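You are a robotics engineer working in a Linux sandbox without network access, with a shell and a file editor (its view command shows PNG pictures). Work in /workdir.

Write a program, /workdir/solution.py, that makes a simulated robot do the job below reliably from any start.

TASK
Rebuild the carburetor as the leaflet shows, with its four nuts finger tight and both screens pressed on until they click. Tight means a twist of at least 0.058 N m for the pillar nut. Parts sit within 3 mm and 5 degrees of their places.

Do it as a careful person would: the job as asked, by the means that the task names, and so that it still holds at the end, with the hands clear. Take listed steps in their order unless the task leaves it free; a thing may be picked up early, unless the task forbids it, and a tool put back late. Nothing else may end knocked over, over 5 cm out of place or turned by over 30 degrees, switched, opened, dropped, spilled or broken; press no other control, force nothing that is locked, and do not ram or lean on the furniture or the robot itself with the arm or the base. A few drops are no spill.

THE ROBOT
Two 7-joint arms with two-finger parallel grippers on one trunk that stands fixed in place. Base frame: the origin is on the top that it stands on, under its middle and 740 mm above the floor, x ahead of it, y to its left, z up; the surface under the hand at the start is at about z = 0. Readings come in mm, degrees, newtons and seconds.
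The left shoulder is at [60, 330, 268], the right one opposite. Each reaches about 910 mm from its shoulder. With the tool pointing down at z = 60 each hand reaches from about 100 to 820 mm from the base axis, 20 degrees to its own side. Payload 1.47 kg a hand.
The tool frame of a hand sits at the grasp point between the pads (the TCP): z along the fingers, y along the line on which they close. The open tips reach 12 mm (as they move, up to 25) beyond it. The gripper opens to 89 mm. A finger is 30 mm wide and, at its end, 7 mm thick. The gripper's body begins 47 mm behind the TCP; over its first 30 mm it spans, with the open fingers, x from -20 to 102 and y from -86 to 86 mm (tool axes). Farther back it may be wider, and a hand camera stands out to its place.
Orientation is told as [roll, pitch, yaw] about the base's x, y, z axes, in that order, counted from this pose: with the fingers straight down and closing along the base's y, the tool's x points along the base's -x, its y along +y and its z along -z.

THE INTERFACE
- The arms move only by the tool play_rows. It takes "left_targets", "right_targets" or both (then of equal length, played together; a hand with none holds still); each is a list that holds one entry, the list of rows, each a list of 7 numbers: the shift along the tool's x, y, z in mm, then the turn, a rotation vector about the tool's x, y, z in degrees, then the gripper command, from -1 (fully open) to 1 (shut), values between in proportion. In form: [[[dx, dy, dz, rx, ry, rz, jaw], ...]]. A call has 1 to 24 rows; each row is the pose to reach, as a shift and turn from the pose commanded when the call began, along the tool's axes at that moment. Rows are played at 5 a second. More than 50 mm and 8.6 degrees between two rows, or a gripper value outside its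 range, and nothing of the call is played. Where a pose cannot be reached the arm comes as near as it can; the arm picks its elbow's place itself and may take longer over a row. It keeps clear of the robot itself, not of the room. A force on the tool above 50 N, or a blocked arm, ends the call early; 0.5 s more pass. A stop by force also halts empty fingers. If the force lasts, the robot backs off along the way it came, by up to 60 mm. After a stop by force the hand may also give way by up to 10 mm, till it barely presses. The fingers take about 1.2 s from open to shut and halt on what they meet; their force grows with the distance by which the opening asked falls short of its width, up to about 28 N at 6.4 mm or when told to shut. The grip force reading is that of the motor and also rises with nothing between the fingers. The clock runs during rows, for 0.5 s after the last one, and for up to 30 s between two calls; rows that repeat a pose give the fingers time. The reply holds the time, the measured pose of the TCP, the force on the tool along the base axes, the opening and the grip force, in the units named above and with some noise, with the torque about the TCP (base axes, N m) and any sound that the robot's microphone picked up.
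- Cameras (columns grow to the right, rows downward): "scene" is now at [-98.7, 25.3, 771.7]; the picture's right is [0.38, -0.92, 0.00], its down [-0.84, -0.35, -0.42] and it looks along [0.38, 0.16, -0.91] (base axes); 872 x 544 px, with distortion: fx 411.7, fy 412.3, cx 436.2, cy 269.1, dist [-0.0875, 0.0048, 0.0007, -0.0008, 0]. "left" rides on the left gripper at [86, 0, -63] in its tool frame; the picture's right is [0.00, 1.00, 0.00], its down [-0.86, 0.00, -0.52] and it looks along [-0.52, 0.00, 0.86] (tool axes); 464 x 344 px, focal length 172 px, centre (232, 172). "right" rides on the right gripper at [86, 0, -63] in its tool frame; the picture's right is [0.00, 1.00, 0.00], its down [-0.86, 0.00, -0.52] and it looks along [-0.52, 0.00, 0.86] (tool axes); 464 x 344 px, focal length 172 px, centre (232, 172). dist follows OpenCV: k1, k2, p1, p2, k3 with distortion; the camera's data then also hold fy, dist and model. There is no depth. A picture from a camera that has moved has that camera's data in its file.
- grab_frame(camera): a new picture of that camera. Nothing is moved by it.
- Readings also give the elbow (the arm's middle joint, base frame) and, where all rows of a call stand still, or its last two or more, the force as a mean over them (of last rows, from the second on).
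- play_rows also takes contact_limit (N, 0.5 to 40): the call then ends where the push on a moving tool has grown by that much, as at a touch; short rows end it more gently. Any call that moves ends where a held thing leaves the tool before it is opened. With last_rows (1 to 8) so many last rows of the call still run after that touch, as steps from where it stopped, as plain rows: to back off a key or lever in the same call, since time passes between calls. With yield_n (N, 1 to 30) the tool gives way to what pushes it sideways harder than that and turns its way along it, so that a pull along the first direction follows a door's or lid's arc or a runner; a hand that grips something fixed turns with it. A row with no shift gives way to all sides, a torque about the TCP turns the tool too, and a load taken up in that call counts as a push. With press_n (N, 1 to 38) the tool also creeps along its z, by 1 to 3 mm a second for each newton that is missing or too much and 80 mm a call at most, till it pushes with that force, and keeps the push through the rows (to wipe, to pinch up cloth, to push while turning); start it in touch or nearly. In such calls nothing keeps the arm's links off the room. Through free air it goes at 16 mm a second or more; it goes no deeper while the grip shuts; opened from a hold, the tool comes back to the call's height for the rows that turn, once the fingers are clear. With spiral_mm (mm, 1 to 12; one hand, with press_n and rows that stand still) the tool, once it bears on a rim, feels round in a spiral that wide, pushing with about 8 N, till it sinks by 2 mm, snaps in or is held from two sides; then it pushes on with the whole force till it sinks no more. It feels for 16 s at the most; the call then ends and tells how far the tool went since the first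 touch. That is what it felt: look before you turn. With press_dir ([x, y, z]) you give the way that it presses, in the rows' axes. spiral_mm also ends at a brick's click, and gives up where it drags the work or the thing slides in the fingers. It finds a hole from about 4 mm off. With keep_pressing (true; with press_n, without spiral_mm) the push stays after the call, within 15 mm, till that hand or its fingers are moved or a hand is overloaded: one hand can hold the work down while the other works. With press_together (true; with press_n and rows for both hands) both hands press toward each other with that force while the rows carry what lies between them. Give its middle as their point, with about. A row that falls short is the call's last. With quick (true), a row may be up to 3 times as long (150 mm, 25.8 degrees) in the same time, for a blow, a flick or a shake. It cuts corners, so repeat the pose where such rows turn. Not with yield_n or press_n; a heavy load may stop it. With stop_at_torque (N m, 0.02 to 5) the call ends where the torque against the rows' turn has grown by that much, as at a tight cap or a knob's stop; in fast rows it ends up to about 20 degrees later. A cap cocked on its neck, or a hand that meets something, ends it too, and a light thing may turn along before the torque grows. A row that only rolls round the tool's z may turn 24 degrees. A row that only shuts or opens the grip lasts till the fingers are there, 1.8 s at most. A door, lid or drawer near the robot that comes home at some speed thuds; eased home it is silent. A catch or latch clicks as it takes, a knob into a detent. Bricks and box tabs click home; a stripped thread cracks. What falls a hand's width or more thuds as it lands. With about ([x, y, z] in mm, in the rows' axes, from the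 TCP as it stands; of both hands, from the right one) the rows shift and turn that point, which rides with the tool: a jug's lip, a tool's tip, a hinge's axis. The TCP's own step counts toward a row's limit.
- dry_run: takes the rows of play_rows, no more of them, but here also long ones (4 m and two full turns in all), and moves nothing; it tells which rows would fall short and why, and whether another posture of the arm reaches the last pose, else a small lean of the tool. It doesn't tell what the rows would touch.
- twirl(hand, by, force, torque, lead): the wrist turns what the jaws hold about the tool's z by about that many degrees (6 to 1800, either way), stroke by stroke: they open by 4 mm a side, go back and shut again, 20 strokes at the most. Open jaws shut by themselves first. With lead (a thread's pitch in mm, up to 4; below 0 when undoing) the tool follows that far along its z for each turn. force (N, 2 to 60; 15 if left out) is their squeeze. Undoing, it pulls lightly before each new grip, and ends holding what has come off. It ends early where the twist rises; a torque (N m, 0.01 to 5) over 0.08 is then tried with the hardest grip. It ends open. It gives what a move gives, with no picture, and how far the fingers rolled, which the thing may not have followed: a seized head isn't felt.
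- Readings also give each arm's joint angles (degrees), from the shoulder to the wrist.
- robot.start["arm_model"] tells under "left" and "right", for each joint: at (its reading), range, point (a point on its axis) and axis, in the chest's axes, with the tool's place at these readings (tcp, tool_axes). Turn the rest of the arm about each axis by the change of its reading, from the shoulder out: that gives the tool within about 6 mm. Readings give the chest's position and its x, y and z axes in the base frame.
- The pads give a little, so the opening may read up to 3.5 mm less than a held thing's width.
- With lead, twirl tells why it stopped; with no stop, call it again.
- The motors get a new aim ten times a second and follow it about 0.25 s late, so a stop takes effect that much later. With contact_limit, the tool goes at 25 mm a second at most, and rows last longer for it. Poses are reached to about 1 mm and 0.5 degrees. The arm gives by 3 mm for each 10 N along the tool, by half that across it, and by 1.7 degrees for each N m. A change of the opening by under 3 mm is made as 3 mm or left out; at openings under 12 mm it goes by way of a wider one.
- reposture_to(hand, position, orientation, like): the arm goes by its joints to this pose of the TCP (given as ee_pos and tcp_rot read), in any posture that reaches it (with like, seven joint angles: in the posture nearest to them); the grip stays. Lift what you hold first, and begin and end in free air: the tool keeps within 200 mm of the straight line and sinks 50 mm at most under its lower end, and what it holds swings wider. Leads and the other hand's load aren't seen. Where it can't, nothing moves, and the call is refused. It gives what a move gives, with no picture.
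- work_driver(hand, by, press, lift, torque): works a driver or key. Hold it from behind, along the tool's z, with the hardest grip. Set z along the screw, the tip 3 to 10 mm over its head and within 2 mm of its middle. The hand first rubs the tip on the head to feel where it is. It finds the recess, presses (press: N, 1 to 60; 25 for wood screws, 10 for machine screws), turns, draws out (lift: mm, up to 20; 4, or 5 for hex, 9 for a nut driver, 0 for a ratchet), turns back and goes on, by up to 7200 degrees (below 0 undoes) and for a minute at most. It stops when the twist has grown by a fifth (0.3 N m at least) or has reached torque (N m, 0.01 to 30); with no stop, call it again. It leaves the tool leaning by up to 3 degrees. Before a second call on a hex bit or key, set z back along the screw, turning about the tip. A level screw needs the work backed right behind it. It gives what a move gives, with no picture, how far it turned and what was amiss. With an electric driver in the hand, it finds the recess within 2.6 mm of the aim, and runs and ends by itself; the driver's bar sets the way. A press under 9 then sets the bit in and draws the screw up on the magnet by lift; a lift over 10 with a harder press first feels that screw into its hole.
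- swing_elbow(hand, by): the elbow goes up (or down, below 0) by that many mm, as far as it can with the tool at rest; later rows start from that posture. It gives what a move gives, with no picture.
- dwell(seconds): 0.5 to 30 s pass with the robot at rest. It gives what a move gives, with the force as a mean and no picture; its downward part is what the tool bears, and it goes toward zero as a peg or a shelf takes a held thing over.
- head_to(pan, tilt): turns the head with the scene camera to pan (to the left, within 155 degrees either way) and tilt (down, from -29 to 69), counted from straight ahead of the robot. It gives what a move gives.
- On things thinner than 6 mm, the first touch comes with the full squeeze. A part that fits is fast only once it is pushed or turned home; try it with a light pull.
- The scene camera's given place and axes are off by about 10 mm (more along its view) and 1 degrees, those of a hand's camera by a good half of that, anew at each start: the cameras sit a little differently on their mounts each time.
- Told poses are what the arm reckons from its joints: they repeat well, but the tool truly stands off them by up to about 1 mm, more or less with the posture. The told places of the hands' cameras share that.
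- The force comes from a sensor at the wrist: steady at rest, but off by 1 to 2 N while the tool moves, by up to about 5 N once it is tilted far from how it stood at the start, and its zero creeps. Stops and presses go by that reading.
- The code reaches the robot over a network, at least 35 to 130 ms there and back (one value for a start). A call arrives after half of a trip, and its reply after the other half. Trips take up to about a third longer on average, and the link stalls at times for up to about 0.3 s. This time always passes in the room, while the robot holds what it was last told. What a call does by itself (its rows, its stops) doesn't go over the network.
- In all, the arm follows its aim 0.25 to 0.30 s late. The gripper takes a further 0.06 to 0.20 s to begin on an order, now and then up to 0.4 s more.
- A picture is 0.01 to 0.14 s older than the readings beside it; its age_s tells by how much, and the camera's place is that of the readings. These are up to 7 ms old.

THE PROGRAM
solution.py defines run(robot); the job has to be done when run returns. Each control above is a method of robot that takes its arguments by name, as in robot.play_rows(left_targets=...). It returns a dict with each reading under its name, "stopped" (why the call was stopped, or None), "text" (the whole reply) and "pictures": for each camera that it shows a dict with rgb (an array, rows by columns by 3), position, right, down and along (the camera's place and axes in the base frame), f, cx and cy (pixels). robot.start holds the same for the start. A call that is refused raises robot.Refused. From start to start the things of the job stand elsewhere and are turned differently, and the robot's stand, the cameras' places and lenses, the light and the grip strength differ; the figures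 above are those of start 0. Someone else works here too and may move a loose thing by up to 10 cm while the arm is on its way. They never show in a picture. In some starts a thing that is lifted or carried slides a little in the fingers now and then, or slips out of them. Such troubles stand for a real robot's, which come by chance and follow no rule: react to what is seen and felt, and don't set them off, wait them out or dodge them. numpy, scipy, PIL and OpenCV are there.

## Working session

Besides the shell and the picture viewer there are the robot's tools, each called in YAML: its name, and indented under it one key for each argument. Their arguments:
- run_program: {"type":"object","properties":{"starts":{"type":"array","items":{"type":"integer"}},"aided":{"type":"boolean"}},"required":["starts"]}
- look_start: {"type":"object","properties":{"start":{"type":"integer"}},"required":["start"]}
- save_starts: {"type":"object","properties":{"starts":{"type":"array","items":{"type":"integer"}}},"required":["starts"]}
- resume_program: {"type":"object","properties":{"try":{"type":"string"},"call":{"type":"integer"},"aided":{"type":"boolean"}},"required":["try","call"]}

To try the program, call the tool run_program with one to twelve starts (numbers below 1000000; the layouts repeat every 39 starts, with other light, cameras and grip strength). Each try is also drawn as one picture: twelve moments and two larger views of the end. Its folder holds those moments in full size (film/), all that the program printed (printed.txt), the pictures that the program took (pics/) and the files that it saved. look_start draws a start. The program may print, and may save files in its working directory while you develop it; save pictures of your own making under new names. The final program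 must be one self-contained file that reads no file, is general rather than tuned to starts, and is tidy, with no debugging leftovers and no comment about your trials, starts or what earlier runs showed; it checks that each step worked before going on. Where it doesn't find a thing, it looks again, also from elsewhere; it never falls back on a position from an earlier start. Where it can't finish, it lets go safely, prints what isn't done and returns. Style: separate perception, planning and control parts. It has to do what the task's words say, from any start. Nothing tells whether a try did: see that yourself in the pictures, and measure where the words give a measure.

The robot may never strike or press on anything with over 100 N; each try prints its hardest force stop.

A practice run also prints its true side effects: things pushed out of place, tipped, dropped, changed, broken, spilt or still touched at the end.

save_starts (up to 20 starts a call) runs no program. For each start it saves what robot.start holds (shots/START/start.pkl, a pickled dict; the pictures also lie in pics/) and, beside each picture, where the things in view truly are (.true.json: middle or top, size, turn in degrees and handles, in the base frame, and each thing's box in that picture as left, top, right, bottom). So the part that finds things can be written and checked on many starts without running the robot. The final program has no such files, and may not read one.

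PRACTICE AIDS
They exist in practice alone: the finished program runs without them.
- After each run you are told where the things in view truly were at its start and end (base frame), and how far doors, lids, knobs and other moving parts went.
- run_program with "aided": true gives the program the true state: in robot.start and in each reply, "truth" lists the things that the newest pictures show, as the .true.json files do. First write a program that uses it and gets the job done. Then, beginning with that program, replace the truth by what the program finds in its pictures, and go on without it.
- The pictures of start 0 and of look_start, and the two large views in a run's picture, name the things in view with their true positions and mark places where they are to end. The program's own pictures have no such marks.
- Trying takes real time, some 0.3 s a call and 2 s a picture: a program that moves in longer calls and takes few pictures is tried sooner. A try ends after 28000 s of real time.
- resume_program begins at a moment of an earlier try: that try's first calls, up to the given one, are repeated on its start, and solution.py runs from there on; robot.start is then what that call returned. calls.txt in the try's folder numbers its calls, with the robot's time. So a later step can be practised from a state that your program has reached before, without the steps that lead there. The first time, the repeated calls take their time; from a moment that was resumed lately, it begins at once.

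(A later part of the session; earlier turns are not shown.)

```bash
cd /workdir; for s in 7; do echo == $s; grep -v "dry run" runs/033_start$s/notes.txt | cut -c1-190 | awk '/PLAN pillar/{f=1} f' | grep -v "twirl fingers rolled: 720" | head -130; done
```

```text
== 7
[580 1149s] PLAN pillar nut [327. 155.] left 0.35 0.0 lean 0 0 lead [ 0.  0. 28.] gap 25.0 to [297.  20. 134.] [ 36.  -4.  28. 124.   2.  60. 121.]
[582 1154s]  seen [ 1.11 -0.73  0.05] -1.2 0.46
[585 1160s]  gripped 12.4 27.9 [0.6 0.2 0. ] [-0.12  0.15  0.67]
[589 1166s]   in hand 0.55 -0.0 0.55
[589 1166s]  held [ 0.1   0.   -0.01] 11.9
[589 1166s]  site [0.94 0.24 0.35] 0.48
[592 1171s]  lowered False [0. 0.] [ 0.28 -0.38 15.97] [-0.2  1.   4.3]
[593 1212s]  after twirl [-1.32 -0.23  0.66] -179.81 18.9 [  45.8  -13.2    6.8  136.7    1.3   56.1 -128.1]
[595 1262s]  after twirl [-1.02 -0.03 -5.04] 179.89 18.9 [  43.2  -13.1    9.   137.6    2.5   54.8 -129.6]
[597 1311s]  after twirl [-0.42 -0.03 -3.54] 179.59 18.9 [  43.2  -13.3    8.6  137.6    3.2   54.8 -130.7]
[599 1324s]   twirl fingers rolled: 1.0 | strokes: 2 | stopped: the twist at the wrist rose to the torque asked for
[599 1324s]  after twirl [-0.52 -0.13 -1.84] 169.99 18.9 [  44.3  -13.5    7.8  137.5    2.6   54.9 -139.7]
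[601 1326s]   seated [-0.07  0.   -0.02] 0.0 0.31
[603 1330s]  nut proud -1.1 [0.6 0.6 1.2]
[607 1331s] PLAN pillar nut [327. 259.] left 0.33 0.0 lean 0 0 lead [ 0.  0. 28.] gap 25.0 to [297. -70. 134.] [  44.  -16.    8.  134.    3.   61. -140.]
[610 1338s]  seen [ 0.14 -0.15  0.02] 2.94 0.69
[613 1343s]  gripped 11.9 27.4 [0.7 0.4 0.6] [-0.48 -0.03 -0.03]
[617 1351s]   in hand 0.37 -2.5 0.49
[617 1351s]  held [ 0.67 -0.02  0.03] 11.9
[617 1351s]  site [-0.43 -0.43  0.58] 0.51
[620 1355s]  lowered True [0. 0.] [-0.32  0.14 17.09] [0.5 0.6 0.9]
[621 1404s]  after twirl [ 0.7  0.  -1. ] -0.2 18.9 [  34.     0.6   25.3  122.3   -0.1   56.3 -121.2]
[623 1453s]  after twirl [ 0.5  0.4 -2.8] -0.3 18.9 [  31.2    0.4   27.9  122.9    0.4   55.5 -121.8]
[625 1503s]  after twirl [-0.1  0.1 -4.2] -0.5 18.9 [  29.4    1.    29.9  122.4    0.    56.1 -121.6]
[627 1516s]   twirl fingers rolled: 1.0 | strokes: 2 | stopped: the twist at the wrist rose to the torque asked for
[627 1516s]  after twirl [ 0.   0.  -2.6] -9.3 18.9 [  29.3    0.9   30.   122.2    0.    56.4 -130.3]
[629 1517s]   seated [ 0.01  0.07 -0.62] 0.0 0.31
[631 1521s]  nut proud -0.6 [0.6 1.  1.2]
[633 1523s] PLAN pillar nut [497. 268.] left 0.35 0.0 lean 0 0 lead [ 0.  0. 28.] gap 25.0 to [213.  20. 134.] [  29.   -1.   30.  119.    1.   62. -131.]
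[636 1529s]  seen [-5.97  3.44  0.22] 6.67 0.45
[639 1534s]  gripped 11.9 28.1 [0.6 0.8 0.3] [-0.32 -0.5   0.07]
[643 1542s]   in hand 0.45 -2.0 0.45
[643 1542s]  held [ 1.   -0.06  0.08] 11.9
[643 1542s]  site [-0.1   0.15 -0.06] 0.4
[646 1547s]  lowered True [0. 0.] [ 0.82 -0.14 16.58] [0.6 1.  1. ]
[647 1564s]   twirl fingers rolled: 40.0 | strokes: 1 | stopped: the grip shut on nothing
[647 1564s]  after twirl [ 0.5 -0.2 -2.8] 139.6 0.0 [ 14.8 -30.7  44.7 143.5  24.   61.8   3. ]
[649 1567s]   twirl fingers rolled: 0.0 | strokes: 0 | stopped: the jaws are shut, and hold nothing
[649 1567s]  after twirl [ 0.7 -0.3 -1.7] 139.6 0.0 [ 14.8 -30.8  44.6 143.4  24.   62.    3. ]
[651 1570s]   twirl fingers rolled: 0.0 | strokes: 0 | stopped: the jaws are shut, and hold nothing
[651 1570s]  after twirl [-0.7  0.5 -1.9] 139.6 0.0 [ 15.  -31.1  44.5 143.6  24.1  62.1   3. ]
[653 1574s]   twirl fingers rolled: 0.0 | strokes: 0 | stopped: the jaws are shut, and hold nothing
[653 1574s]  after twirl [ 0.4 -0.1 -1.9] 139.6 0.0 [ 14.8 -30.8  44.6 143.4  24.   61.9   3. ]
[655 1577s]   twirl fingers rolled: 0.0 | strokes: 0 | stopped: the jaws are shut, and hold nothing
[655 1577s]  after twirl [-0.6 -0.5 -1.9] 139.6 0.0 [ 15.  -30.9  44.6 143.4  24.1  62.    3.1]
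[657 1580s]   twirl fingers rolled: 0.0 | strokes: 0 | stopped: the jaws are shut, and hold nothing
[657 1580s]  after twirl [ 0.3  0.8 -2.1] 139.6 0.0 [ 15.  -31.   44.4 143.6  24.   62.    2.9]
[659 1583s]   twirl fingers rolled: 0.0 | strokes: 0 | stopped: the jaws are shut, and hold nothing
[659 1583s]  after twirl [ 0.5  0.  -2.2] 139.6 0.0 [ 14.9 -30.8  44.6 143.4  24.   61.9   3. ]
[661 1586s]   twirl fingers rolled: 0.0 | strokes: 0 | stopped: the jaws are shut, and hold nothing
[661 1586s]  after twirl [-0.4 -0.3 -1.4] 139.6 0.0 [ 15.  -31.   44.5 143.4  24.   62.1   3.1]
[663 1589s]   twirl fingers rolled: 0.0 | strokes: 0 | stopped: the jaws are shut, and hold nothing
[663 1589s]  after twirl [-0.6 -0.2 -2.2] 139.6 0.0 [ 15.  -30.9  44.6 143.5  24.   61.9   3.1]
[665 1592s]   twirl fingers rolled: 0.0 | strokes: 0 | stopped: the jaws are shut, and hold nothing
[665 1592s]  after twirl [ 0.3  0.  -2.5] 139.6 0.0 [ 14.9 -30.8  44.6 143.5  24.   61.8   3. ]
[667 1596s]   twirl fingers rolled: 0.0 | strokes: 0 | stopped: the jaws are shut, and hold nothing
[667 1596s]  after twirl [ 0.3  0.1 -1.5] 139.6 0.0 [ 14.9 -30.9  44.5 143.4  23.9  62.    3. ]
[669 1599s]   twirl fingers rolled: 0.0 | strokes: 0 | stopped: the jaws are shut, and hold nothing
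[669 1599s]  after twirl [ 0.3  0.1 -1.5] 139.6 0.0 [ 14.9 -30.9  44.5 143.4  23.9  62.    3. ]
[672 1602s]   seated [ 0.38 -0.   -0.3 ] 0.0 0.07
[674 1605s]  nut proud -60.0 [0.3 0.8 0.8]
[675 1607s] PRINT Setback: the pillar nut isn't on its stud.
[675 1607s] SETBACK [213.6  20.6 220.7] 0.0
[692 1647s]   suspects pillar nut [(np.float64(0.64), array([153.,  99.])), (np.float64(0.48), array([159.,  85.])), (np.float64(0.34), array([161., 112.])), (np.float64(0.32), array([198., 
[696 1653s]   recognise pillar nut [153.36  99.04] 2 [(np.float64(0.28), 0), (np.float64(0.7), 88), (np.float64(0.66), 88)]
[696 1653s] FOUND pillar nut [154.78  95.66   6.18] 88 0.7
[697 1653s] PLAN pillar nut [ 42. 191.] left 4.51 1.21 lean 42 42 lead [ 0.  0. 28.] gap 25 to [295. 165.   0.] [ 41. -40.  14. 176.  13.  44. -93.]
[699 1663s]  seen [-0.86 -0.88  0.51] 7.22 0.51
[702 1668s]  gripped 11.9 28.0 [-0.6  2.5  2.2] [ 0.26 -0.13  0.18]
[705 1677s]  put down [ 0.09 -0.35 -0.01] [0.2 2.8 2.7]
[708 1680s] PLAN pillar nut [295. 165.] left 0.33 0.0 lean 0 0 lead [ 0.  0. 28.] gap 25.0 to [213.  20. 134.] [  2.  12.  26. 127.   5.  82.  13.]
[710 1685s]  seen [0.97 0.28 0.  ] -3.34 0.57
[713 1690s]  gripped 11.9 27.7 [0.7 0.8 1.2] [-0.42 -0.12 -0.13]
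[717 1697s]   in hand 0.38 -2.5 0.4
[717 1697s]  held [ 0.46  0.06 -0.01] 11.9
[717 1697s]  site [0.03 0.24 0.06] 0.39
[720 1702s]  lowered True [0. 0.] [ 0.12 -0.73 16.25] [0.5 0.3 1.4]
[721 1742s]  after twirl [ 1.7  0.  -1. ] 179.7 18.9 [  54.6  -22.     8.3  144.4    4.2   57.4 -120.2]
[723 1792s]  after twirl [ 0.8  0.  -3.4] 179.3 18.9 [  56.   -21.8    6.8  144.7    4.1   57.  -120.5]
[725 1842s]  after twirl [ 1.1 -0.1 -3.9] 179.3 18.9 [  56.3  -21.3    6.2  144.3    4.5   57.5 -121. ]
[727 1855s]   twirl fingers rolled: 1.0 | strokes: 2 | stopped: the twist at the wrist rose to the torque asked for
[727 1855s]  after twirl [-0.1  0.1 -2. ] 171.5 18.9 [  57.5  -21.3    5.3  144.     3.8   58.1 -128.1]
[729 1857s]   seated [0.1  0.76 0.32] 0.0 0.58
[731 1860s]  nut proud -0.9 [0.5 1.3 1.4]
[739 1892s] PLAN pillar nut [145. 118.] right 2.22 0.47 lean 0 0 lead [ 0.  0. 25.] gap 0 to [215. 158.   7.] [  1. -16. -58. 110. -14.  79. -88.]
[745 1915s]  pushed None [-0.69 -0.16 -0.  ]
[756 1941s]   suspects pillar nut [(np.float64(0.75), array([217., 133.])), (np.float64(0.37), array([211., 145.])), (np.float64(0.34), array([ 93., 270.])), (np.float64(0.33), array([360., 
[760 1948s]   recognise pillar nut [217.08 133.28] 2 [(np.float64(0.09), 0), (np.float64(0.68), 88), (np.float64(0.66), 88)]
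[760 1948s] FOUND pillar nut [219.94 132.14   7.11] 88 0.68
[761 1948s] PLAN pillar nut [208. 153.] left 1.36 1.08 lean 7 7 lead [ 0.  0. 26.] gap 0 to [270. 176.   8.] [ 42. -44.  30. 176.  28.  48.  45.]
[766 1983s]  pushed None [ 0.31 -0.66  0.3 ]
[776 2002s]   suspects pillar nut [(np.float64(0.73), array([275., 153.])), (np.float64(0.41), array([369., 195.])), (np.float64(0.4), array([270., 166.])), (np.float64(0.38), array([370., 2
[780 2010s]   recognise pillar nut [274.99 152.71] 2 [(np.float64(0.17), 0), (np.float64(0.66), 88), (np.float64(0.72), 88)]
[780 2010s] FOUND pillar nut [277.3  151.08   7.08] 88 0.72
[781 2010s] PLAN pillar nut [267. 174.] left 0.74 0.18 lean 7 7 lead [ 0.  0. 26.] gap 0 to [267. 254.   8.] [ 34. -36.  20. 173.  17.  43.  82.]
[786 2038s]  pushed None [-0.   -0.47 -0.2 ]
[795 2054s]   suspects pillar nut [(np.float64(0.73), array([291., 204.])), (np.float64(0.47), array([157., 347.])), (np.float64(0.43), array([157., 332.])), (np.float64(0.42), array([301., 
[799 2062s]   recognise pillar nut [291.   204.15] 2 [(np.float64(0.07), 0), (np.float64(0.56), 88), (np.float64(0.6), 88)]
[799 2062s] FOUND pillar nut [290.52 203.62   6.62] 88 0.6
[800 2062s] PLAN pillar nut [271. 219.] left 6.69 3.3 lean 37 54 lead [ 0.  0. 27.] gap 26.8 to [445. 315.   0.] [ 47. -30.   1. 171.   1.  39.  92.]
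[802 2068s]  seen [-4.34  4.97  0.  ] 1.97 0.57
[805 2073s]  gripped 14.0 27.8 [-1.   2.8  1.7] [0.17 0.59 0.04]
[807 2077s] PRINT Setback: the pillar nut slipped out of the fingers.
[807 2077s] SETBACK [327.6 224.6 102.8] 0.0
[815 2092s]   suspects pillar nut [(np.float64(0.7), array([277., 220.])), (np.float64(0.41), array([270., 233.])), (np.float64(0.39), array([369., 189.])), (np.float64(0.38), array([362., 2
[819 2098s]   recognise pillar nut [277.46 220.39] 2 [(np.float64(0.1), 0), (np.float64(0.58), 88), (np.float64(0.53), 88)]
[819 2098s] FOUND pillar nut [277.29 221.68   6.82] 88 0.58
[820 2098s] PLAN pillar nut [290. 201.] left 0.96 0.17 lean 7 7 lead [ 0.  0. 26.] gap 0 to [304. 280.   7.] [ 46. -36.   2. 174.   1.  42.  46.]
[825 2127s]  pushed None [-0.12 -0.06 -0.  ]
[834 2143s]   suspects pillar nut [(np.float64(0.77), array([305., 246.])), (np.float64(0.46), array([302., 258.])), (np.float64(0.42), array([309., 231.])), (np.float64(0.35), array([410., 
[838 2150s]   recognise pillar nut [304.99 246.28] 2 [(np.float64(0.33), 0), (np.float64(0.61), 88), (np.float64(0.64), 88)]
[838 2150s] FOUND pillar nut [306.5  248.66   6.5 ] 88 0.64
[839 2150s] PLAN pillar nut [312. 225.] left 6.99 4.22 lean 55 36 lead [ 0.  0. 27.] gap 26.8 to [320. 215.   0.] [ 46. -36. -10. 174.  -9.  42.  89.]
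[842 2160s]  seen [-1.31 -1.97  0.  ] 0.57 0.75
[845 2165s]  closing again 15.1
[846 2167s]  gripped 15.1 28.3 [ 1.8 -0.6 -0.1] [0.1  0.11 0.87]
[850 2178s]  put down [0.03 0.1  1.35] [-0.8  3.   2.1]
[853 2181s] PLAN pillar nut [320. 215.] left 0.31 0.0 lean 0 0 lead [ 0.  0. 28.] gap 25.0 to [213. -70. 134.] [ 141.  -26. -112.  127.  -21.   82.   15.]
[855 2186s]  seen [1.11 4.57 0.  ] 5.89 0.08
[855 2186s] PRINT Setback: the pillar nut isn't where it was.
[855 2186s] SETBACK [320.4 215.1  87.1] 25.7
[863 2200s]   suspects pillar nut [(np.float64(0.72), array([346., 200.])), (np.float64(0.35), array([366., 231.])), (np.float64(0.35), array([368., 215.])), (np.float64(0.3), array([472., 2
[867 2208s]   recognise pillar nut [346.39 200.03] 2 [(np.float64(0.05), 0), (np.float64(0.64), 88), (np.float64(0.61), 88)]
[867 2208s] FOUND pillar nut [345.15 199.23   6.71] 88 0.64
[870 2215s] UNWIND left [  34.    25.7 -113.4  108.8   23.6   82.9   64.7] [-69.42  -7.58   4.07 109.93   0.52  77.83  84.  ]
[878 2230s] PLAN pillar nut [366. 186.] left -8.89 0.86 lean 7 7 lead [ 0.  0. 26.] gap 0 to [352. 265.   7.] [-67.  -8.   2. 110.   0.  77.  84.]
[883 2249s]  pushed None [ 0.16 -0.38 -0.3 ]
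[885 2253s] PRINT Stopped: the pillar nut could not be fitted. Not done: pillar nut, screen, screen.
[886 2258s] real 3913.21 cpu 248.24 wall 11:47:30
```

```bash
cd /workdir; for s in 2; do echo == $s; grep -v "dry run" runs/033_start$s/notes.txt | cut -c1-190 | awk '/PLAN cover/{f=1} f' | grep -v "twirl\|pillar\|proud" | head -120; done
```

```text
== 2
[318 596s] PLAN cover [219. 213.] left 11.63 1.06 lean 14 14 lead [ 0.  0. 28.] gap 35 to [ 335. -250.    0.] [-22. -10. -40. 110.  -7.  78. -16.]
[321 604s]  seen [-0.02  0.31  0.21] 0.08 0.96
[324 609s]  gripped 22.1 27.7 [0.6 0.1 0. ] [-0.38  0.41  0.55]
[329 623s]  put down [-0.2   0.07  5.41] [ 0.   0.  -2.3]
[332 626s] PLAN cover [ 334. -250.] left 2.75 0.0 lean 0 0 lead [ 0.  0. 27.] gap 35.0 to [305.  25. 118.] [ 29.  39.  44. 102. -47.  43.  53.]
[335 629s]  seen [ 0.49 -0.76  0.  ] 0.68 0.98
[338 635s]  gripped 22.1 28.2 [ 0.7 -0.4  0.6] [-0.13  0.14  0.3 ]
[342 643s]   in hand 0.8 -0.0 0.8
[342 643s]  held [-0.61 -0.05  0.1 ] 22.1
[342 643s]  site [ 0.87 -0.75 -0.04] 0.95
[345 651s]  lowered False [0. 0.] [ 0.34  0.05 12.97] [ 0.3 -0.2 -3.3]
[346 653s]  lowered True [0. 0.] [ 0.22 -0.05  7.06] [ 0.5 -0.3 -3. ]
[347 654s]  lowered True [0. 0.] [ 0.16 -0.25  7.2 ] [ 0.4 -0.3 -2.6]
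[349 658s]  lowered True [1.2 0. ] [ 0.6   0.35 17.61] [-0.5 -0.3 -3.4]
[350 659s]  lowered True [1.2 0. ] [ 0.6   0.45 17.31] [-0.4 -0.1 -3.6]
[352 663s]  lowered False [-1.2  0. ] [-0.7   0.15 11.91] [ 0.3 -0.4 -3.2]
[353 665s]  lowered True [-1.2  0. ] [-0.34 -0.45  6.6 ] [ 0.1 -0.1 -2.6]
[354 666s]  lowered True [-1.2  0. ] [-0.27 -0.51  6.57] [ 0.3 -0.2 -2.8]
[356 671s]  lowered False [0.6  1.04] [ 0.24  1.19 12.65] [ 0.  -0.6 -3.1]
[357 673s]  lowered True [0.6  1.04] [0.3  0.79 6.91] [ 0.3 -0.6 -1.9]
[358 675s]  lowered True [0.6  1.04] [0.16 1.09 6.38] [ 0.2 -0.4 -2.8]
[359 676s]  lowered True [0.6  1.04] [0.22 1.13 6.04] [ 0.2 -0.6 -2.5]
[361 681s]  lowered False [-0.6  -1.04] [-0.61 -0.37 11.61] [ 0.2 -0.4 -3.3]
[362 683s]  lowered True [-0.6  -1.04] [-0.45 -0.41  5.68] [ 0.3 -0.6 -2.6]
[363 684s]  lowered True [-0.6  -1.04] [-0.35 -0.41  5.48] [-0.1  0.  -1.5]
[365 689s]  lowered False [-0.6   1.04] [-0.8   1.13 11.81] [ 0.2 -0.4 -3.4]
[366 691s]  lowered True [-0.6   1.04] [-0.44  0.23  5.28] [ 0.3 -0.6 -2.6]
[367 693s]  lowered True [-0.6   1.04] [-0.34  0.39  5.18] [ 0.  -0.2 -2. ]
[369 698s]  lowered False [ 0.6  -1.04] [-0.47 -0.41 11.65] [ 0.3 -0.2 -3.6]
[370 700s]  lowered True [ 0.6  -1.04] [-0.35 -0.37  5.48] [-0.1 -0.1 -2.4]
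[371 702s]  lowered True [ 0.6  -1.04] [-0.35 -0.27  5.48] [ 0.   0.  -2.1]
[373 705s]  lowered True [2.22 0.6 ] [ 0.17  0.09 16.29] [-2.1  0.6 -3.8]
[374 707s]  lowered True [2.22 0.6 ] [ 0.17  0.13 16.49] [-2.5  0.6 -3.2]
[376 709s]  lowered True [1.45 1.79] [ 0.28  0.95 17.51] [-0.5 -0.3 -3.7]
[378 712s]  lowered True [0.12 2.3 ] [-0.48  1.51 17.44] [ 0.2 -1.6 -3.9]
[379 714s]  lowered True [0.12 2.3 ] [-0.28  1.47 17.14] [-0.3 -0.8 -3.4]
[381 717s]  lowered True [-1.25  1.93] [-0.64  1.41 18.08] [ 0.3 -1.4 -3.8]
[382 718s]  lowered True [-1.25  1.93] [-0.58  1.35 17.74] [ 0.1 -1.5 -3.3]
[384 721s]  lowered True [-2.15  0.82] [-1.58  1.41 18.64] [ 2.1 -2.1 -3.5]
[386 724s]  lowered True [-2.22 -0.6 ] [-1.72  0.51 18.61] [ 3.6 -0.3 -4. ]
[387 726s]  lowered True [-2.22 -0.6 ] [-1.82  0.31 17.81] [ 3.4 -0.9 -3.4]
[388 727s]  lowered True [-2.22 -0.6 ] [-1.46  1.01 16.97] [ 3.6 -0.9 -3.9]
[389 728s]  lowered True [-2.22 -0.6 ] [-1.52  0.71 16.81] [ 3.9 -0.8 -3.6]
[391 731s]  lowered True [-1.45 -1.79] [-1.44 -0.36 17.  ] [ 3.6  1.6 -2.6]
[392 732s]  lowered True [-1.45 -1.79] [-1.43 -0.2  17.01] [ 3.4  2.3 -2.9]
[394 735s]  lowered True [-0.12 -2.3 ] [-1.29 -0.42 16.24] [ 0.7  0.5 -3.1]
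[396 738s]  lowered True [ 1.25 -1.93] [-0.23 -0.45 15.69] [-1.7  2.1 -3.9]
[397 740s]  lowered True [ 1.25 -1.93] [-0.19 -0.35 15.42] [-2.   3.3 -2. ]
[399 742s]  lowered True [ 2.15 -0.82] [-0.11 -0.17 16.62] [-0.2  0.4 -3.3]
[399 742s] PRINT Setback: the cover doesn't go in.
[399 742s] SETBACK [326.2  24.2 169.1] 22.1
[403 755s]  put down [-0.27 -0.06  5.14] [ 0.2 -0.6 -2.9]
[406 758s] PLAN cover [ 319. -235.] left 3.37 0.43 lean 0 0 lead [ 0.  0. 27.] gap 35.0 to [305.  25. 118.] [ 32.  43.  44.  92. -34.  58.  41.]
[410 767s]  seen [ 0.12 -0.23  0.  ] -0.17 0.96
[413 773s]  gripped 22.1 27.6 [0.5 1.1 3. ] [0.03 0.18 0.1 ]
[417 783s]   in hand 0.82 -0.0 0.82
[417 783s]  held [0.18 0.01 0.08] 22.1
[417 783s]  site [0.13 0.08 0.08] 0.87
[420 790s]  lowered False [0. 0.] [-0.42  0.44 12.  ] [ 0.3 -0.3 -3.5]
[421 793s]  lowered True [0. 0.] [ 0.28  0.18 -0.3 ] [ 0.4 -0.2 -2.3]
[424 796s]   seated [0.02 0.04 0.29] -0.02 0.83
[424 796s]  cover offset [-0.02  0.03  0.1 ] -0.02
[425 796s] PLAN trumpet [517. 384.] left 0.27 0.0 lean 0 0 lead [ 0.  0. 28.] gap 61.5 to [305.  70. 124.] [-68.  20. 121. 133. -20.  59.  65.]
[429 803s]  seen [ 0.4  -0.35  1.42] 0.45 0.73
[432 809s]  gripped 48.0 27.2 [ 0.4 -0.3  0. ] [-0.65 -0.23  0.34]
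[436 817s]   in hand 0.76 -2.5 0.81
[436 817s]  held [ 0.05 -0.18  0.05] 48.0
[436 817s]  site [0.46 0.25 0.1 ] 0.89
[439 822s]  lowered False [0. 0.] [ 0.14 -0.8  12.34] [ 0.  -0.7 -0.3]
[440 825s]  lowered False [0. 0.] [ 0.62 -0.81  5.94] [ 1.6 -2.4  3.7]
[443 828s]   seated [ 0.74 -1.21 -0.48] 0.54 0.78
[444 828s] PLAN trumpet [191. 359.] left 4.21 0.94 lean 28 28 lead [ 0.  0. 29.] gap 61.5 to [420. 415.   0.] [-70.  39. 125. 139. -33.  69.  17.]
[446 835s]  seen [0.   0.06 0.99] 0.84 0.79
[449 841s]  gripped 48.3 27.1 [ 0.5 -0.5  0.6] [-0.53  0.03 -0.02]
[454 857s] PRINT Setback: the left hand met something on its way down.
[454 857s] SETBACK [428.5 420.3  71.3] 48.3
[457 864s] PRINT Setback: the left hand met something on its way down.
[457 864s] SETBACK [454.7 412.5  68.8] 48.3
[460 870s] PRINT Setback: the left hand met something on its way down.
[460 870s] SETBACK [454.7 412.8  68.6] 48.3
[463 876s] PRINT Setback: the left hand met something on its way down.
[463 876s] SETBACK [455.  412.   66.4] 48.3
[466 882s] PRINT Setback: the left hand met something on its way down.
[466 882s] SETBACK [454.4 412.5  65.5] 48.3
[469 888s] PRINT Setback: the left hand met something on its way down.
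[469 888s] SETBACK [454.8 413.   64.6] 48.3
[473 895s]  put down [ 1.71 -1.06 14.12] [ 0.8 -0.7  0.9]
[476 898s] PLAN trumpet [446. 414.] left 0.29 0.0 lean 0 0 lead [ 0.  0. 28.] gap 61.5 to [305. -20. 124.] [-60.  32.  61. 113. -32.  83.   2.]
[478 901s]  seen [ 2.44 -0.52  0.  ] -3.78 0.86
[481 907s]  gripped 48.0 26.9 [ 0.3 -0.6  0.1] [-0.48  0.06  0.34]
[486 917s]   in hand 0.26 -6.5 0.8
[486 917s]  held [-0.29 -0.11  6.31] 48.0
[486 917s]  site [-0.13  0.12 -0.1 ] 0.5
[489 924s]  lowered True [0. 0.] [ 0.18  0.15 12.59] [ 0.5 -0.1 -0.6]
[490 926s]  lowered False [0. 0.] [0.18 0.19 3.89] [0.6 0.1 1.3]
[493 929s]   seated [-0.83 -1.17 -0.71] -0.22 0.68
[497 938s]  seen [-0.67 -0.81  0.56] 1.31 0.48
[500 944s]  gripped 12.2 27.6 [ 0.4 -0.5 -0.2] [ 0.38  0.27 -0.33]
[504 950s]   in hand 0.51 -1.5 0.55
[504 950s]  held [-0.3   0.05 -0.02] 12.2
[504 950s]  site [0.62 0.17 0.1 ] 0.51
[507 955s]  lowered True [0. 0.] [-0.57 -0.26 16.22] [ 0.3 -0.5  0.5]
[516 1117s]   seated [ 0.43 -0.75 -0.23] 0.0 0.58
[523 1128s]  seen [ 1.77 -1.    0.  ] -5.12 0.5
[526 1133s]  gripped 12.2 27.9 [ 0.6 -0.6  0.3] [ 0.07 -0.15  0.22]
[530 1142s]   in hand 0.48 -0.0 0.48
[530 1142s]  held [ 0.28  0.09 -0.02] 12.2
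[530 1142s]  site [ 0.38 -0.26  0.23] 0.41
[533 1146s]  lowered False [0. 0.] [ 0.04 -0.93 17.04] [-1.  -1.   5.3]
[542 1311s]   seated [-0.25 -0.45 -0.68] 0.0 0.41
[549 1324s]  seen [0.18 0.25 0.57] 2.07 0.7
[552 1329s]  gripped 12.2 28.0 [ 1.  -0.7  0.5] [-0.22 -0.1  -0.03]
[556 1337s]   in hand 0.53 -0.5 0.53
[556 1337s]  held [ 0.36  0.38 -0.01] 12.2
[556 1337s]  site [0.46 0.2  0.2 ] 0.47
[559 1342s]  lowered False [0. 0.] [ 0.42 -0.78 15.81] [ 2.2 -0.1  4.6]
[568 1498s]   seated [-0.16  0.37  0.19] 0.0 0.61
[579 1522s]  seen [-0.02 -0.28  0.27] -3.2 0.59
[582 1527s]  gripped 14.1 28.1 [ 1.3 -1.   0.9] [0.02 0.06 0.75]
[585 1535s]  put down [0.99 0.44 0.  ] [ 1.2 -0.8  1.1]
```

```bash
cd /workdir/dev; cat p1_shape.py p2_hand.py
```

```text
# ======================================================================================
# What the things look like
# ======================================================================================

DARK_INSIDE, DARK_OUTSIDE, EITHER = 1, -1, 0


def ring(radius, z, at=(0, 0), shade=EITHER, skip=0.0):
    """Edge samples round a level circle: rows of point, tangent and the side that is darker."""
    a = np.linspace(0, 2 * np.pi, int(np.clip(radius * 3, 16, 48)), endpoint=False) + 0.05
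    a = a[np.abs(np.sin(a)) >= skip]
    o = np.zeros_like(a)
    return np.c_[at[0] + radius * np.cos(a), at[1] + radius * np.sin(a), o + z, -np.sin(a), np.cos(a), o, o + shade]


def line(start, end, shade=EITHER, pitch=3.0):
    start, way = np.array(start, float), np.subtract(end, start)
    count = max(2, round(np.linalg.norm(way) / pitch))
    points = start + way * ((np.arange(count) + 0.5) / count)[:, None]
    return np.c_[points, np.tile([*unit(way), shade], (count, 1))]


def frame(x0, x1, y0, y1, z, corner=0.0, shade=EITHER, pitch=3.0):
    """Edge samples along a level rectangle, without its rounded corners."""
    c = corner
    sides = [((x0 + c, y0), (x1 - c, y0)), ((x1, y0 + c), (x1, y1 - c)),
             ((x1 - c, y1), (x0 + c, y1)), ((x0, y1 - c), (x0, y0 + c))]
    return np.vstack([line((*a, z), (*b, z), shade, pitch) for a, b in sides])


class Shape:
    """The solids that make up a thing, and the edges that a camera can see on it."""

    def __init__(self, solids, edges=(np.zeros((0, 7)),), walls=(), coiled=False):
        self.solids, self.edges, self.walls = solids, np.vstack(edges), [(*wall, 0, 0)[:6] for wall in walls]
        self.coiled, self.fuzzy = coiled, False
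        self.span = max(solid.span for solid in solids)
        self.bounds = Box(np.min([solid.low for solid in solids], 0), np.max([solid.high for solid in solids], 0))
        self.radius = self.bounds.half[:2].max() * (1.25 if self.bounds.half[:2].min() > 60 else 1)

    def distance(self, points):
        return np.min([solid.distance(points) for solid in self.solids], axis=0)

    @cached_property
    def core(self):
        """Points spread through the inside."""
        ticks = np.linspace(-0.9, 0.9, 9)
        grid = self.bounds.middle + self.bounds.half * np.stack(np.meshgrid(ticks, ticks, ticks), -1).reshape(-1, 3)
        return grid[self.distance(grid) < -0.5]

    @cached_property
    def fallen(self):
        """The same thing with the edges that show when it lies on its side or stands on its head."""
        solids, edges, walls = [], [], []
        for solid in self.solids:
            if isinstance(solid, Drum):
                solids.append(Drum(solid.radius, solid.foot, solid.top, 0, solid.top_radius, solid.at))
                edges += [ring(solid.radius, solid.foot, solid.at)[::2], ring(solid.top_radius, solid.top, solid.at)[::2]]
                if solid.radius == solid.top_radius:
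                    walls += 2 * [(solid.radius, solid.foot + 0.5, solid.top - 0.5, EITHER, *solid.at)]
            else:
                solids.append(solid)
                corners = solid.skin(np.inf)
                edges += [line(a, b) for a in corners for b in corners if (a < b).sum() == 1 and (a <= b).all()]
        shape = Shape(solids, edges, walls)
        shape.fuzzy = self.coiled
        return shape

    def resting(self, tilt, roll=0):
        """The pose in which the thing rests, tipped over that far, with its middle over the origin."""
        pose = turn(y=tilt) @ turn(z=roll) @ shift(*-self.bounds.middle)
        return raised(pose, -carry(pose, self.edges[:, :3])[:, 2].min())

    def lengthwise(self, pose):
        """The level step that takes the thing, in that pose, just past its own end."""
        return max(2.2 * self.bounds.half[:, None] * pose[:3, :3].T * [1, 1, 0], key=np.linalg.norm)

    def seen_from(self, eye):
        """The fixed edges and the flanks of round walls that the thing itself doesn't hide."""
        edges = [self.edges]
        for radius, foot, top, shade, x, y in self.walls:
            spread = np.arccos(min(1.0, radius / max(np.hypot(eye[0] - x, eye[1] - y), 1e-6)))
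            for side in (1, -1):
                a = np.arctan2(eye[1] - y, eye[0] - x) + side * spread
                ends = [(x + radius * np.cos(a), y + radius * np.sin(a), z) for z in (foot, top)]
                edges.append(line(*ends[::side], shade, 2.0))
        edges = np.vstack(edges)
        steps = np.geomspace(0.8, 70, 20)[:, None, None]
        rays = edges[:, :3] + steps * unit(eye - edges[:, :3])
        return edges[self.distance(rays).min(0) > -0.25]


# The body's frame lies on its top face between the barrels, with x toward the float chamber.
DECK = 118.0
BARRELS = [(0, 45), (0, -45)]
MAIN_WELLS = [(17, 10.5), (17, -10.5)]
IDLE_WELLS = [(-14, 10.5), (-14, -10.5)]
PUMP_WELL = (72, -45)
CHAMBER = (70.2, 23)
STUDS = [(42, 45), (42, -45), (-42, 45), (-42, -45)]
BARE_DECK = [(38, 0, 0), (-35, 0, 0), (38, 20, 0), (-35, 20, 0), (45, -20, 0)]
STUD_TOP = 16.0
COVER_THICK = 6.0
FLANGE_THICK = 5.0


def body_shape():
    edges = [frame(-52, 92, -74, 74, 0, 13, pitch=5), frame(54.4, 86, -11.8, 57.8, 0, 2, DARK_INSIDE),
             ring(8.4, -1, PUMP_WELL, DARK_INSIDE)]
    edges += [ring(19.2, -1, at, DARK_INSIDE, skip=0.35) for at in BARRELS]
    edges += [ring(5.6, -1, at, DARK_INSIDE) for at in MAIN_WELLS]
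    edges += [ring(4.7, -1, at, DARK_INSIDE) for at in IDLE_WELLS]
    return Shape([Drum(3.5, 0, STUD_TOP, at=at) for at in STUDS], edges)


def choke_shape():
    return Shape([Drum(18.3, 0, 26, 16.5)],
                 [ring(18.3, 25.5, shade=DARK_INSIDE), ring(18.3, 0.6, shade=DARK_INSIDE)],
                 [(18.3, 1, 25, DARK_INSIDE)])


def booster_shape():
    edges = [ring(15.6, 24, shade=DARK_INSIDE, skip=0.2), ring(18.3, 23, skip=0.3), ring(18.3, 0.7),
             ring(7.3, 23, shade=DARK_OUTSIDE, skip=0.35), ring(5.6, 23, shade=DARK_INSIDE)]
    for s in (1, -1):
        edges.append(line((s * 22.8, -3.5, 24), (s * 22.8, 3.5, 24), pitch=1.4))
        for t in (1, -1):
            edges.append(line((s * 19, t * 4, 24), (s * 22.5, t * 4, 24), pitch=1.2))
            edges.append(line((s * 8.5, t * 1.6, 22), (s * 14.5, t * 1.6, 22), pitch=2.0))
    tabs = [Box((s * 17, -3.5, 16), (s * 22.8, 3.5, 23.5)) for s in (1, -1)]
    return Shape([Drum(18.3, 0, 23.5, 15.8), Drum(7.2, 4, 22.5, 5.7), *tabs], edges, [(18.3, 1, 22, EITHER)])


def emulsion_shape():
    return Shape([Drum(5, 35, 48), Drum(3.5, 6, 35), Drum(4.6, 0, 6)], [ring(5, 47.6)],
                 [(5, 35, 47, EITHER), (3.5, 21, 31, EITHER)])


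def jet_shape():
    return Shape([Drum(4, 16, 28), Drum(2.7, 6, 16), Drum(3.5, 0, 6)], [ring(4.05, 27.5)], [(4.05, 17, 27, EITHER)])


def float_shape():
    return Shape([Box((-32.3, -13.3, 0.7), (32.3, 13.3, 23.1)), Drum(2.5, 25, 34)],
                 [frame(-20, 20, -4.2, 4.2, 26.9, 0.7, DARK_OUTSIDE, 2), frame(-32.3, 32.3, -13.3, 13.3, 23.1, 4, DARK_INSIDE, 4),
                  frame(-32.3, 32.3, -13.3, 13.3, 2, 4, DARK_INSIDE, 4)])


def spring_shape():
    return Shape([Drum(6.6, 0, 19.6)], [ring(7.5, 19.4), ring(5.2, 19.4, shade=DARK_INSIDE), ring(7.5, 0.8)],
                 [(7.5, 1, 19, EITHER)], coiled=True)


def plunger_shape():
    return Shape([Drum(5.3, 26, 36), Drum(3.8, 12, 26), Drum(7.9, 0, 12)],
                 [ring(5.3, 35.3), ring(7.9, 12), ring(7.9, 0.8)],
                 [(5.3, 27, 35, EITHER), (3.9, 14, 24, EITHER), (7.9, 1, 11, EITHER)])


def cover_shape():
    t = COVER_THICK
    edges = [frame(-52, 92, -74, 74, t, 13, pitch=6), ring(6.5, t, PUMP_WELL, DARK_INSIDE),
             ring(4.9, 24, (10, 0), DARK_INSIDE)]
    edges += [ring(18.2, t, at) for at in BARRELS] + [ring(3.5, t, at, DARK_INSIDE) for at in STUDS]
    return Shape([Box((-52, -74, 0), (92, 74, t)), Box((-6, -11, 0), (46, 11, 24)),
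                  Box((56, -10, 0), (84, 56, 14)), Drum(7, 0, 33, at=CHAMBER)], edges)


def trumpet_shape():
    t, edges = FLANGE_THICK, [ring(24.6, 35.3)]
    for s in (1, -1):
        ear = ring(8.5, t, (s * 42, 0))
        edges += [ring(3.2, t, (s * 42, 0)), ear[s * ear[:, 0] > 44]]
        edges += [line((s * 10, k * 22.6, t), (s * 44.5, k * 8.1, t)) for k in (1, -1)]
    return Shape([Drum(20, 0, 22), Drum(20, 22, 35.5, top_radius=24.5), Box((-50, -8, 0), (50, 8, t)),
                  Box((-28, -17, 0), (28, 17, t))], edges)


def nut_shape():
    corners = [(6.9 * np.cos(a), 6.9 * np.sin(a)) for a in np.radians(np.arange(0, 361, 60))]
    edges = [ring(7.5, 1.5)] + [line((*a, 46), (*b, 46), pitch=1.6) for a, b in zip(corners, corners[1:])]
    edges += [line((*a, 5), (*a, 44), pitch=4) for a in corners[:6]]
    return Shape([Drum(6.2, 0, 46), Drum(5, 46, 49, top_radius=2), Drum(7.4, 0, 1.5)], edges)


def screen_shape():
    return Shape([Drum(28, 0, 12), Drum(23, 12, 15), Drum(22, 15, 21, top_radius=8)],
                 [ring(28, 12, shade=DARK_INSIDE), ring(28, 0.4, shade=DARK_INSIDE), ring(23.1, 15.5, shade=DARK_OUTSIDE)])


RACK_HOLES = [(x, 0) for x in (-69, -23, 23, 69)]
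RACK_FLOOR = 4.0


def jet_block_shape():
    holes = [ring(5.4, 21.5, at, DARK_INSIDE) for at in RACK_HOLES]
    return Shape([Box((-88, -18.5, 0), (88, 18.5, 21.5))], [frame(-88, 88, -18.5, 18.5, 21.5, 2, pitch=5), *holes])


def nut_block_shape():
    holes = [ring(8.9, 15.5, (x, y), DARK_INSIDE) for x in (-24, 24) for y in (-24, 24)]
    return Shape([Box((-43, -43, 0), (43, 43, 15.5))], [frame(-43, 43, -43, 43, 15.5, 2, pitch=5), *holes])


@dataclass(frozen=True, eq=False)
class Kind:
    """A sort of thing on the bench."""
    name: str
    shape: Shape
    count: int
    level: float         # the height at which its clearest edges lie
    period: int = 0      # the turn after which it looks the same; 0 if it is round
    colours: Box = None  # the range of its brightness, warmth and redness, where that helps to tell it
    falls: tuple = ()    # the other ways in which it can come to rest, each a tilt and a roll


BRASS = Box((-1.6, 0.33, -0.05), (0.5, 1.0, 0.4))
STEEL = Box((-1.3, -0.35, -0.2), (0.6, 0.5, 0.2))
BLACK = Box((-3.0, -0.2, -0.1), (-0.7, 0.32, 0.16))
ON_SIDE, ON_HEAD = (90, 0), (180, 0)
CHOKE = Kind("choke tube", choke_shape(), 2, 25.5, 0, BLACK, (ON_SIDE,))
BOOSTER = Kind("booster venturi", booster_shape(), 2, 23.5, 180, BRASS, ((90, 90), (90, 45), (90, 135), ON_HEAD))
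EMULSION = Kind("emulsion tube", emulsion_shape(), 2, 47.6, 0, BRASS, (ON_SIDE,))
JET = Kind("idle jet", jet_shape(), 2, 27.5, 0, STEEL, (ON_SIDE,))
FLOAT = Kind("float", float_shape(), 1, 25.0, 180, BLACK, ((90, 90), ON_HEAD))
SPRING = Kind("pump spring", spring_shape(), 1, 19.2, 0, STEEL, (ON_SIDE,))
PLUNGER = Kind("pump plunger", plunger_shape(), 1, 35.3, 0, BRASS, ((96, 0),))
COVER = Kind("cover", cover_shape(), 1, COVER_THICK, 360)
TRUMPET = Kind("trumpet", trumpet_shape(), 2, 35.3, 180, None, ((90, 90), ON_HEAD))
NUT = Kind("pillar nut", nut_shape(), 4, 46.0, 60, STEEL, ((91.5, 30),))
SCREEN = Kind("screen", screen_shape(), 2, 12.0)
JET_BLOCK = Kind("jet block", jet_block_shape(), 1, 21.5, 180)
NUT_BLOCK = Kind("nut block", nut_block_shape(), 1, 15.5, 90)
LARGE_KINDS = [COVER, JET_BLOCK, NUT_BLOCK, TRUMPET, SCREEN, FLOAT, BOOSTER, CHOKE]
SMALL_KINDS = [NUT, EMULSION, SPRING, PLUNGER, JET]
PARTS = [kind for kind in LARGE_KINDS + SMALL_KINDS if kind not in (JET_BLOCK, NUT_BLOCK)]


@dataclass(eq=False)
class Thing:
    shape: Shape
    pose: np.ndarray
    kind: Kind = None

    @property
    def upright(self):
        return self.pose[2, 2] > 0.9

    @property
    def middle(self):
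        return carry(self.pose, self.shape.bounds.middle)

    def distance(self, points):
        return self.shape.distance(carry(inverse(self.pose), points))


BODY = body_shape()
BODY_BLOCK = Shape([Box((-52, -74, -11), (92, 74, 0)), Box((-37, -77, -DECK), (32, 77, 0)), Box((30, -60, -52), (90, 63, 0)),
                    Box((-50.5, -85.5, -DECK), (80.5, 85.5, 10.5 - DECK)), Box((-26, -83, -77), (11, -74, -26))] + BODY.solids)

# The leaflet's frame lies at the middle of its lower edge and leans back with it.
LEAFLET_LEAN = turn(y=30)
LEAFLET = Shape([Box((0.5, -210, 0), (10, 210, 311))],
                [line((0, -210, 0), (0, 210, 0), pitch=8), line((0, 210, 0), (0, 210, 130), pitch=5),
                 line((0, -210, 130), (0, -210, 0), pitch=5)])


# The hand: its camera's nominal place, and how far the fingertips reach beyond the TCP.
CAMERA_MOUNT = pose_of((86, 0, -63), np.array([[0, 1, 0], [-0.8567, 0, -0.5158], [-0.5158, 0, 0.8567]]).T)
HAND_DOWN = turn(y=180)
FULL_GAP = 88.8


def tip_reach(gap):
    return float(np.interp(gap, (0, 22, 44, 56, 67, 78, FULL_GAP), (24.6, 25.2, 24.1, 22.4, 19.7, 16.3, 12.0)))


def finger_boxes(gap):
    """The fingers and their links in the tool frame."""
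    tip, inner = tip_reach(gap), gap / 2
    return [box for side in (1, -1) for box in (
        Box((-15.5, side * (inner - 0.3), tip - 11), (15.5, side * (inner + 8), tip + 0.5)),
        Box((-15.5, side * (inner - 0.3), tip - 44), (15.5, side * (inner + 14), tip - 9)),
        Box((-17, side * (inner + 2), -75), (17, side * (inner + 24), tip - 40)))]


@lru_cache(maxsize=32)
def hand_skin(gap):
    """Points all over the hand and its camera in the tool frame, closest at the fingertips."""
    housing = [Box((-26, -54, -90), (28, 54, -45)), Box((-41, -54, -150), (41, 54, -90)),
               Box((-56, -20, -115), (-26, 20, -78)), Box((62, -20, -94), (106, 20, -46)),
               Box((30, -12, -125), (82, 12, -86))]
    pitches = [4, 7, 12] * 2 + [13] * len(housing)
    y, z = np.interp(gap, (8, 44, FULL_GAP), (59, 74, 89)), np.interp(gap, (8, 44, FULL_GAP), (-43, -52, -66))
    knuckle = [(gap / 2 + 15, tip_reach(gap) - 36), (y - 8, z + 11), (y, z + 4), (y, z - 10), (54, -90)]
    links = [line((x, side * a[0], a[1]), (x, side * b[0], b[1]), pitch=6)[:, :3]
             for a, b in zip(knuckle, knuckle[1:]) for x in (-16, -5, 5, 16) for side in (1, -1)]
    return np.vstack(links + [box.skin(pitch) for box, pitch in zip(finger_boxes(gap) + housing, pitches)])


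def hand_at(x, y, z, yaw):
    """The tool pointing down, with its camera on the side of that heading."""
    return shift(x, y, z) @ turn(z=yaw + 180) @ HAND_DOWN
```

```bash
cd /workdir; grep -v "dry run" runs/033_start2/notes.txt | cut -c1-190 | awk '/PLAN screen/{f=1} f' | head -32; cat dev/dv.py; for s in 19 6; do echo == $s; grep -v "dry run" runs/033_start$s/notes.txt | cut -c1-190 | grep -B7 -A4 "met something" | head -34; done
```

```text
[613 1720s] PLAN screen [484. 114.] left 0.33 0.0 lean 0 0 lead [ 0.  0. 32.] gap 69.0 to [305.  70. 153.] [  44.  -13.   16.  131.    3.   62. -129.]
[616 1729s]  seen [-0.13  0.09  0.24] 0.0 0.8
[619 1735s]  gripped 52.5 2.8 [ 0.6 -0.6  1.2] [-0.31  0.49  0.2 ]
[622 1741s] PRINT Setback: the screen slipped out of the fingers.
[622 1741s] SETBACK [305.3  70.1 212.4] 52.5
[627 1752s]   seated [ 0.04  0.66 -0.4 ] 0.0 0.49
[629 1756s]  touched 0.0
[629 1756s] PRINT Setback: the screen isn't on its trumpet.
[629 1756s] SETBACK [304.3  70.8 196.2] 55.7
[634 1765s]   seated [-0.17  0.06  0.54] 0.0 0.47
[636 1770s]  touched 0.0
[636 1770s] PRINT Setback: the screen isn't on its trumpet.
[636 1770s] SETBACK [304.8  70.4 196.1] 55.7
[641 1777s]   seated [ 0.    0.55 -0.64] 0.0 0.5
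[643 1782s]  touched 0.0
[643 1782s] PRINT Setback: the screen isn't on its trumpet.
[643 1782s] SETBACK [304.8  70.3 196.7] 54.7
[648 1790s]   seated [-0.12  0.59  0.14] 0.0 0.48
[650 1795s]  touched 0.0
[650 1795s] PRINT Setback: the screen isn't on its trumpet.
[650 1795s] SETBACK [305.1  70.7 195.5] 54.7
[655 1802s]   seated [ 0.1   0.71 -0.67] 0.0 0.5
[657 1807s]  touched 0.0
[657 1807s] PRINT Setback: the screen isn't on its trumpet.
[657 1807s] SETBACK [304.7  70.7 196.5] 54.7
[662 1815s]   seated [0.07 0.39 0.48] 0.0 0.46
[664 1820s]  touched 0.0
[664 1820s] PRINT Setback: the screen isn't on its trumpet.
[664 1820s] SETBACK [304.7  70.3 195.4] 54.7
[669 1828s]   seated [ 0.21  0.9  -0.58] 0.0 0.5
[671 1832s]  touched 0.0
[671 1832s] PRINT Setback: the screen isn't on its trumpet.
import sys,pickle,glob,json,os
os.environ.setdefault('OMP_NUM_THREADS','1')
for f in sorted(glob.glob('/workdir/dev/p[0-9]*.py')): exec(compile(open(f).read(),f,'exec'))
np.set_printoptions(precision=2,suppress=True,linewidth=170)
def told(c): return pose_of(c['position'],np.array([c['right'],c['down'],c['along']]).T)
M0={'right':[-3.75,-7.6,9.5,.48,.08,-.26],'left':[1.76,-3.57,.67,-.17,-.7,-.07]}
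def oldview(l):
    tag,h,(p,R),c=l[:4]; Rt=told(c)[:3,:3]@CAMERA_MOUNT[:3,:3].T; tool=pose_of(p,Rt); m=M0[h]
    v=View(c,tool@shift(*m[:3])@CAMERA_MOUNT@turn(*m[3:]),tool,88.8); v.rgb=c['rgb']; return v
def rgb_of(v): return np.clip(np.exp(v.tone)-TONE_FLOOR,0,255).astype(np.uint8) if not hasattr(v,'rgb') else v.rgb
def crop(v,P,w,items=(),size=300,gamma=.75,label=None):
    u=v.project(np.array(P,float)); d=carry(inverse(v.camera),P)[2]; s=size/2/(w*v.focal[0]/max(d,10))
    M=np.array([[-s,0,size/2+s*u[0]],[0,-s,size/2+s*u[1]]])
    im=cv2.warpAffine(np.ascontiguousarray(rgb_of(v)),M,(size,size),flags=cv2.INTER_CUBIC); im=(255*(im/255.)**gamma).astype(np.uint8)
    for k,(sh,pose) in enumerate(items):
        for q in v.outline(sh,pose)[1]: cv2.circle(im,tuple(((M[:,:2]@q+M[:,2])*8).astype(int)),7,[(0,255,0),(255,0,255),(0,255,255)][k%3],-1,cv2.LINE_AA,3)
    if label: cv2.putText(im,label,(2,13),0,.45,(255,255,0))
    return im
def sheet(ims,n=6,path='/tmp/m.png'):
    ims=list(ims)
    while len(ims)%n: ims.append(ims[0]*0)
    cv2.imwrite(path,np.vstack([np.hstack(ims[i:i+n]) for i in range(0,len(ims),n)])[:,:,::-1])
def load(run):
    L=pickle.load(open(glob.glob(f'/workdir/runs/{run}/log.pkl')[-1],'rb')); V=[]
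    for e in L['views']:
        p=dict(e['picture']); p['rgb']=cv2.imdecode(p['rgb'],1)
        m=L['mounts'][e['side']] if 'mounts' in L else e['mount']
        v=View(p,e['tool']@m,e['tool'],e['gap']); v.rgb=p['rgb']; v.e=e; v.side=e['side']; v.call=e['call']; V.append(v)
    return L,V
def truth(s):
    T={}
    for c in ('scene','left','right'):
        for t in json.load(open(f'/workdir/shots/{s}/pics/000_{c}.true.json'))['things']: T[(t['name'],tuple(t['centre']))]=t
    return list(T.values())
def best(V,P,n):
    sc=[]
    for v in V:
        c=carry(inverse(v.camera),P); sc.append(v.shows(np.array([P],float),25)[0]*(c[2]>10)*(v.camera[2,3]-P[2])/c[2]**3*((v.camera[2,3]-P[2])/np.linalg.norm(c))**2)
    return [V[i] for i in np.argsort(sc)[::-1][:n] if sc[i]>0]
== 19
[291 543s]  held [-0.17  0.1   0.02] 10.7
[291 543s]  site [ 0.2  -0.18 -0.26] 0.87
[294 550s]  lowered False [0. 0.] [ 0.2   0.25 -3.55] [-0.2  0.3  0. ]
[295 553s]  lowered False [0. 0.] [  0.2    0.55 -24.25] [-0.6 -1.   3.4]
[300 563s] PLAN cover [211. 228.] left 9.15 2.25 lean 28 28 lead [ 0.  0. 27.] gap 35 to [ 306. -170.    0.] [ 49. -74. -56. 104. -63. 117. -51.]
[303 571s]  seen [-0.57 -0.33  0.31] -0.18 0.94
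[306 576s]  gripped 22.1 27.9 [0.2 0.  0.2] [-0.56 -0.33  0.05]
[312 597s] PRINT Setback: the left hand met something on its way down.
[312 597s] SETBACK [ 320.5 -185.6   68.3] 22.1
[315 605s] PRINT Setback: the left hand met something on its way down.
[315 605s] SETBACK [ 306.1 -200.9   63.7] 22.1
[318 611s] PRINT Setback: the left hand met something on its way down.
[318 611s] SETBACK [ 305.1 -200.    60.2] 22.1
[321 618s] PRINT Setback: the left hand met something on its way down.
[321 618s] SETBACK [ 306.1 -200.7   54.7] 22.1
[324 623s] PRINT Setback: the left hand met something on its way down.
[324 623s] SETBACK [ 305.1 -201.1   55. ] 22.1
[327 629s] PRINT Setback: the left hand met something on its way down.
[327 629s] SETBACK [ 305.8 -200.8   54. ] 22.1
[331 636s]  put down [-0.46  0.33 14.35] [ 0.2  0.8 -5. ]
[334 639s] PLAN cover [ 320. -185.] left 2.59 0.0 lean 0 0 lead [ 0.  0. 27.] gap 35.0 to [306.  75. 118.] [  2.  53.  66. 106. -28.  43. -62.]
[337 644s]  seen [1.29 1.06 0.  ] 0.41 0.97
== 6
[347 616s] SETBACK [195.9  38.6  61.1] 0.0
[354 626s]   suspects cover [(np.float64(0.94), array([196.,  37.])), (np.float64(0.36), array([259., -27.])), (np.float64(0.32), array([133., 102.])), (np.float64(0.3), array([171., -33.]))
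[358 634s]   recognise cover [195.65  37.48] 2 [(np.float64(0.95), 0)]
[358 634s] FOUND cover [195.63  37.6   16.82] 0 0.95
[359 634s] PLAN cover [182.  23.] left 2.53 0.0 lean 0 0 lead [ 0.  0. 27.] gap 35.0 to [255. 275. 118.] [ 63.  -6.  14. 150.   2.  36. 121.]
[362 638s]  seen [0.17 0.09 0.  ] -0.08 0.94
[365 642s]  gripped 22.0 28.0 [-0.4 -0.1 -0.1] [-0.03 -0.37  0.28]
[368 653s] PRINT Setback: the left hand met something on its way down.
[368 653s] SETBACK [180.6 274.8 349. ] 22.0
[373 666s]  put down [ 1.07 -0.15  9.48] [-0.2  0.3 -3.1]
[376 668s] PLAN cover [196.  39.] left 4.32 0.16 lean 0 0 lead [ 0.  0. 27.] gap 35.0 to [255. 275. 118.] [105. -14. -40. 154. -15.  37. -13.]
[380 678s]  seen [0.65 0.28 0.  ] 0.18 0.94
```

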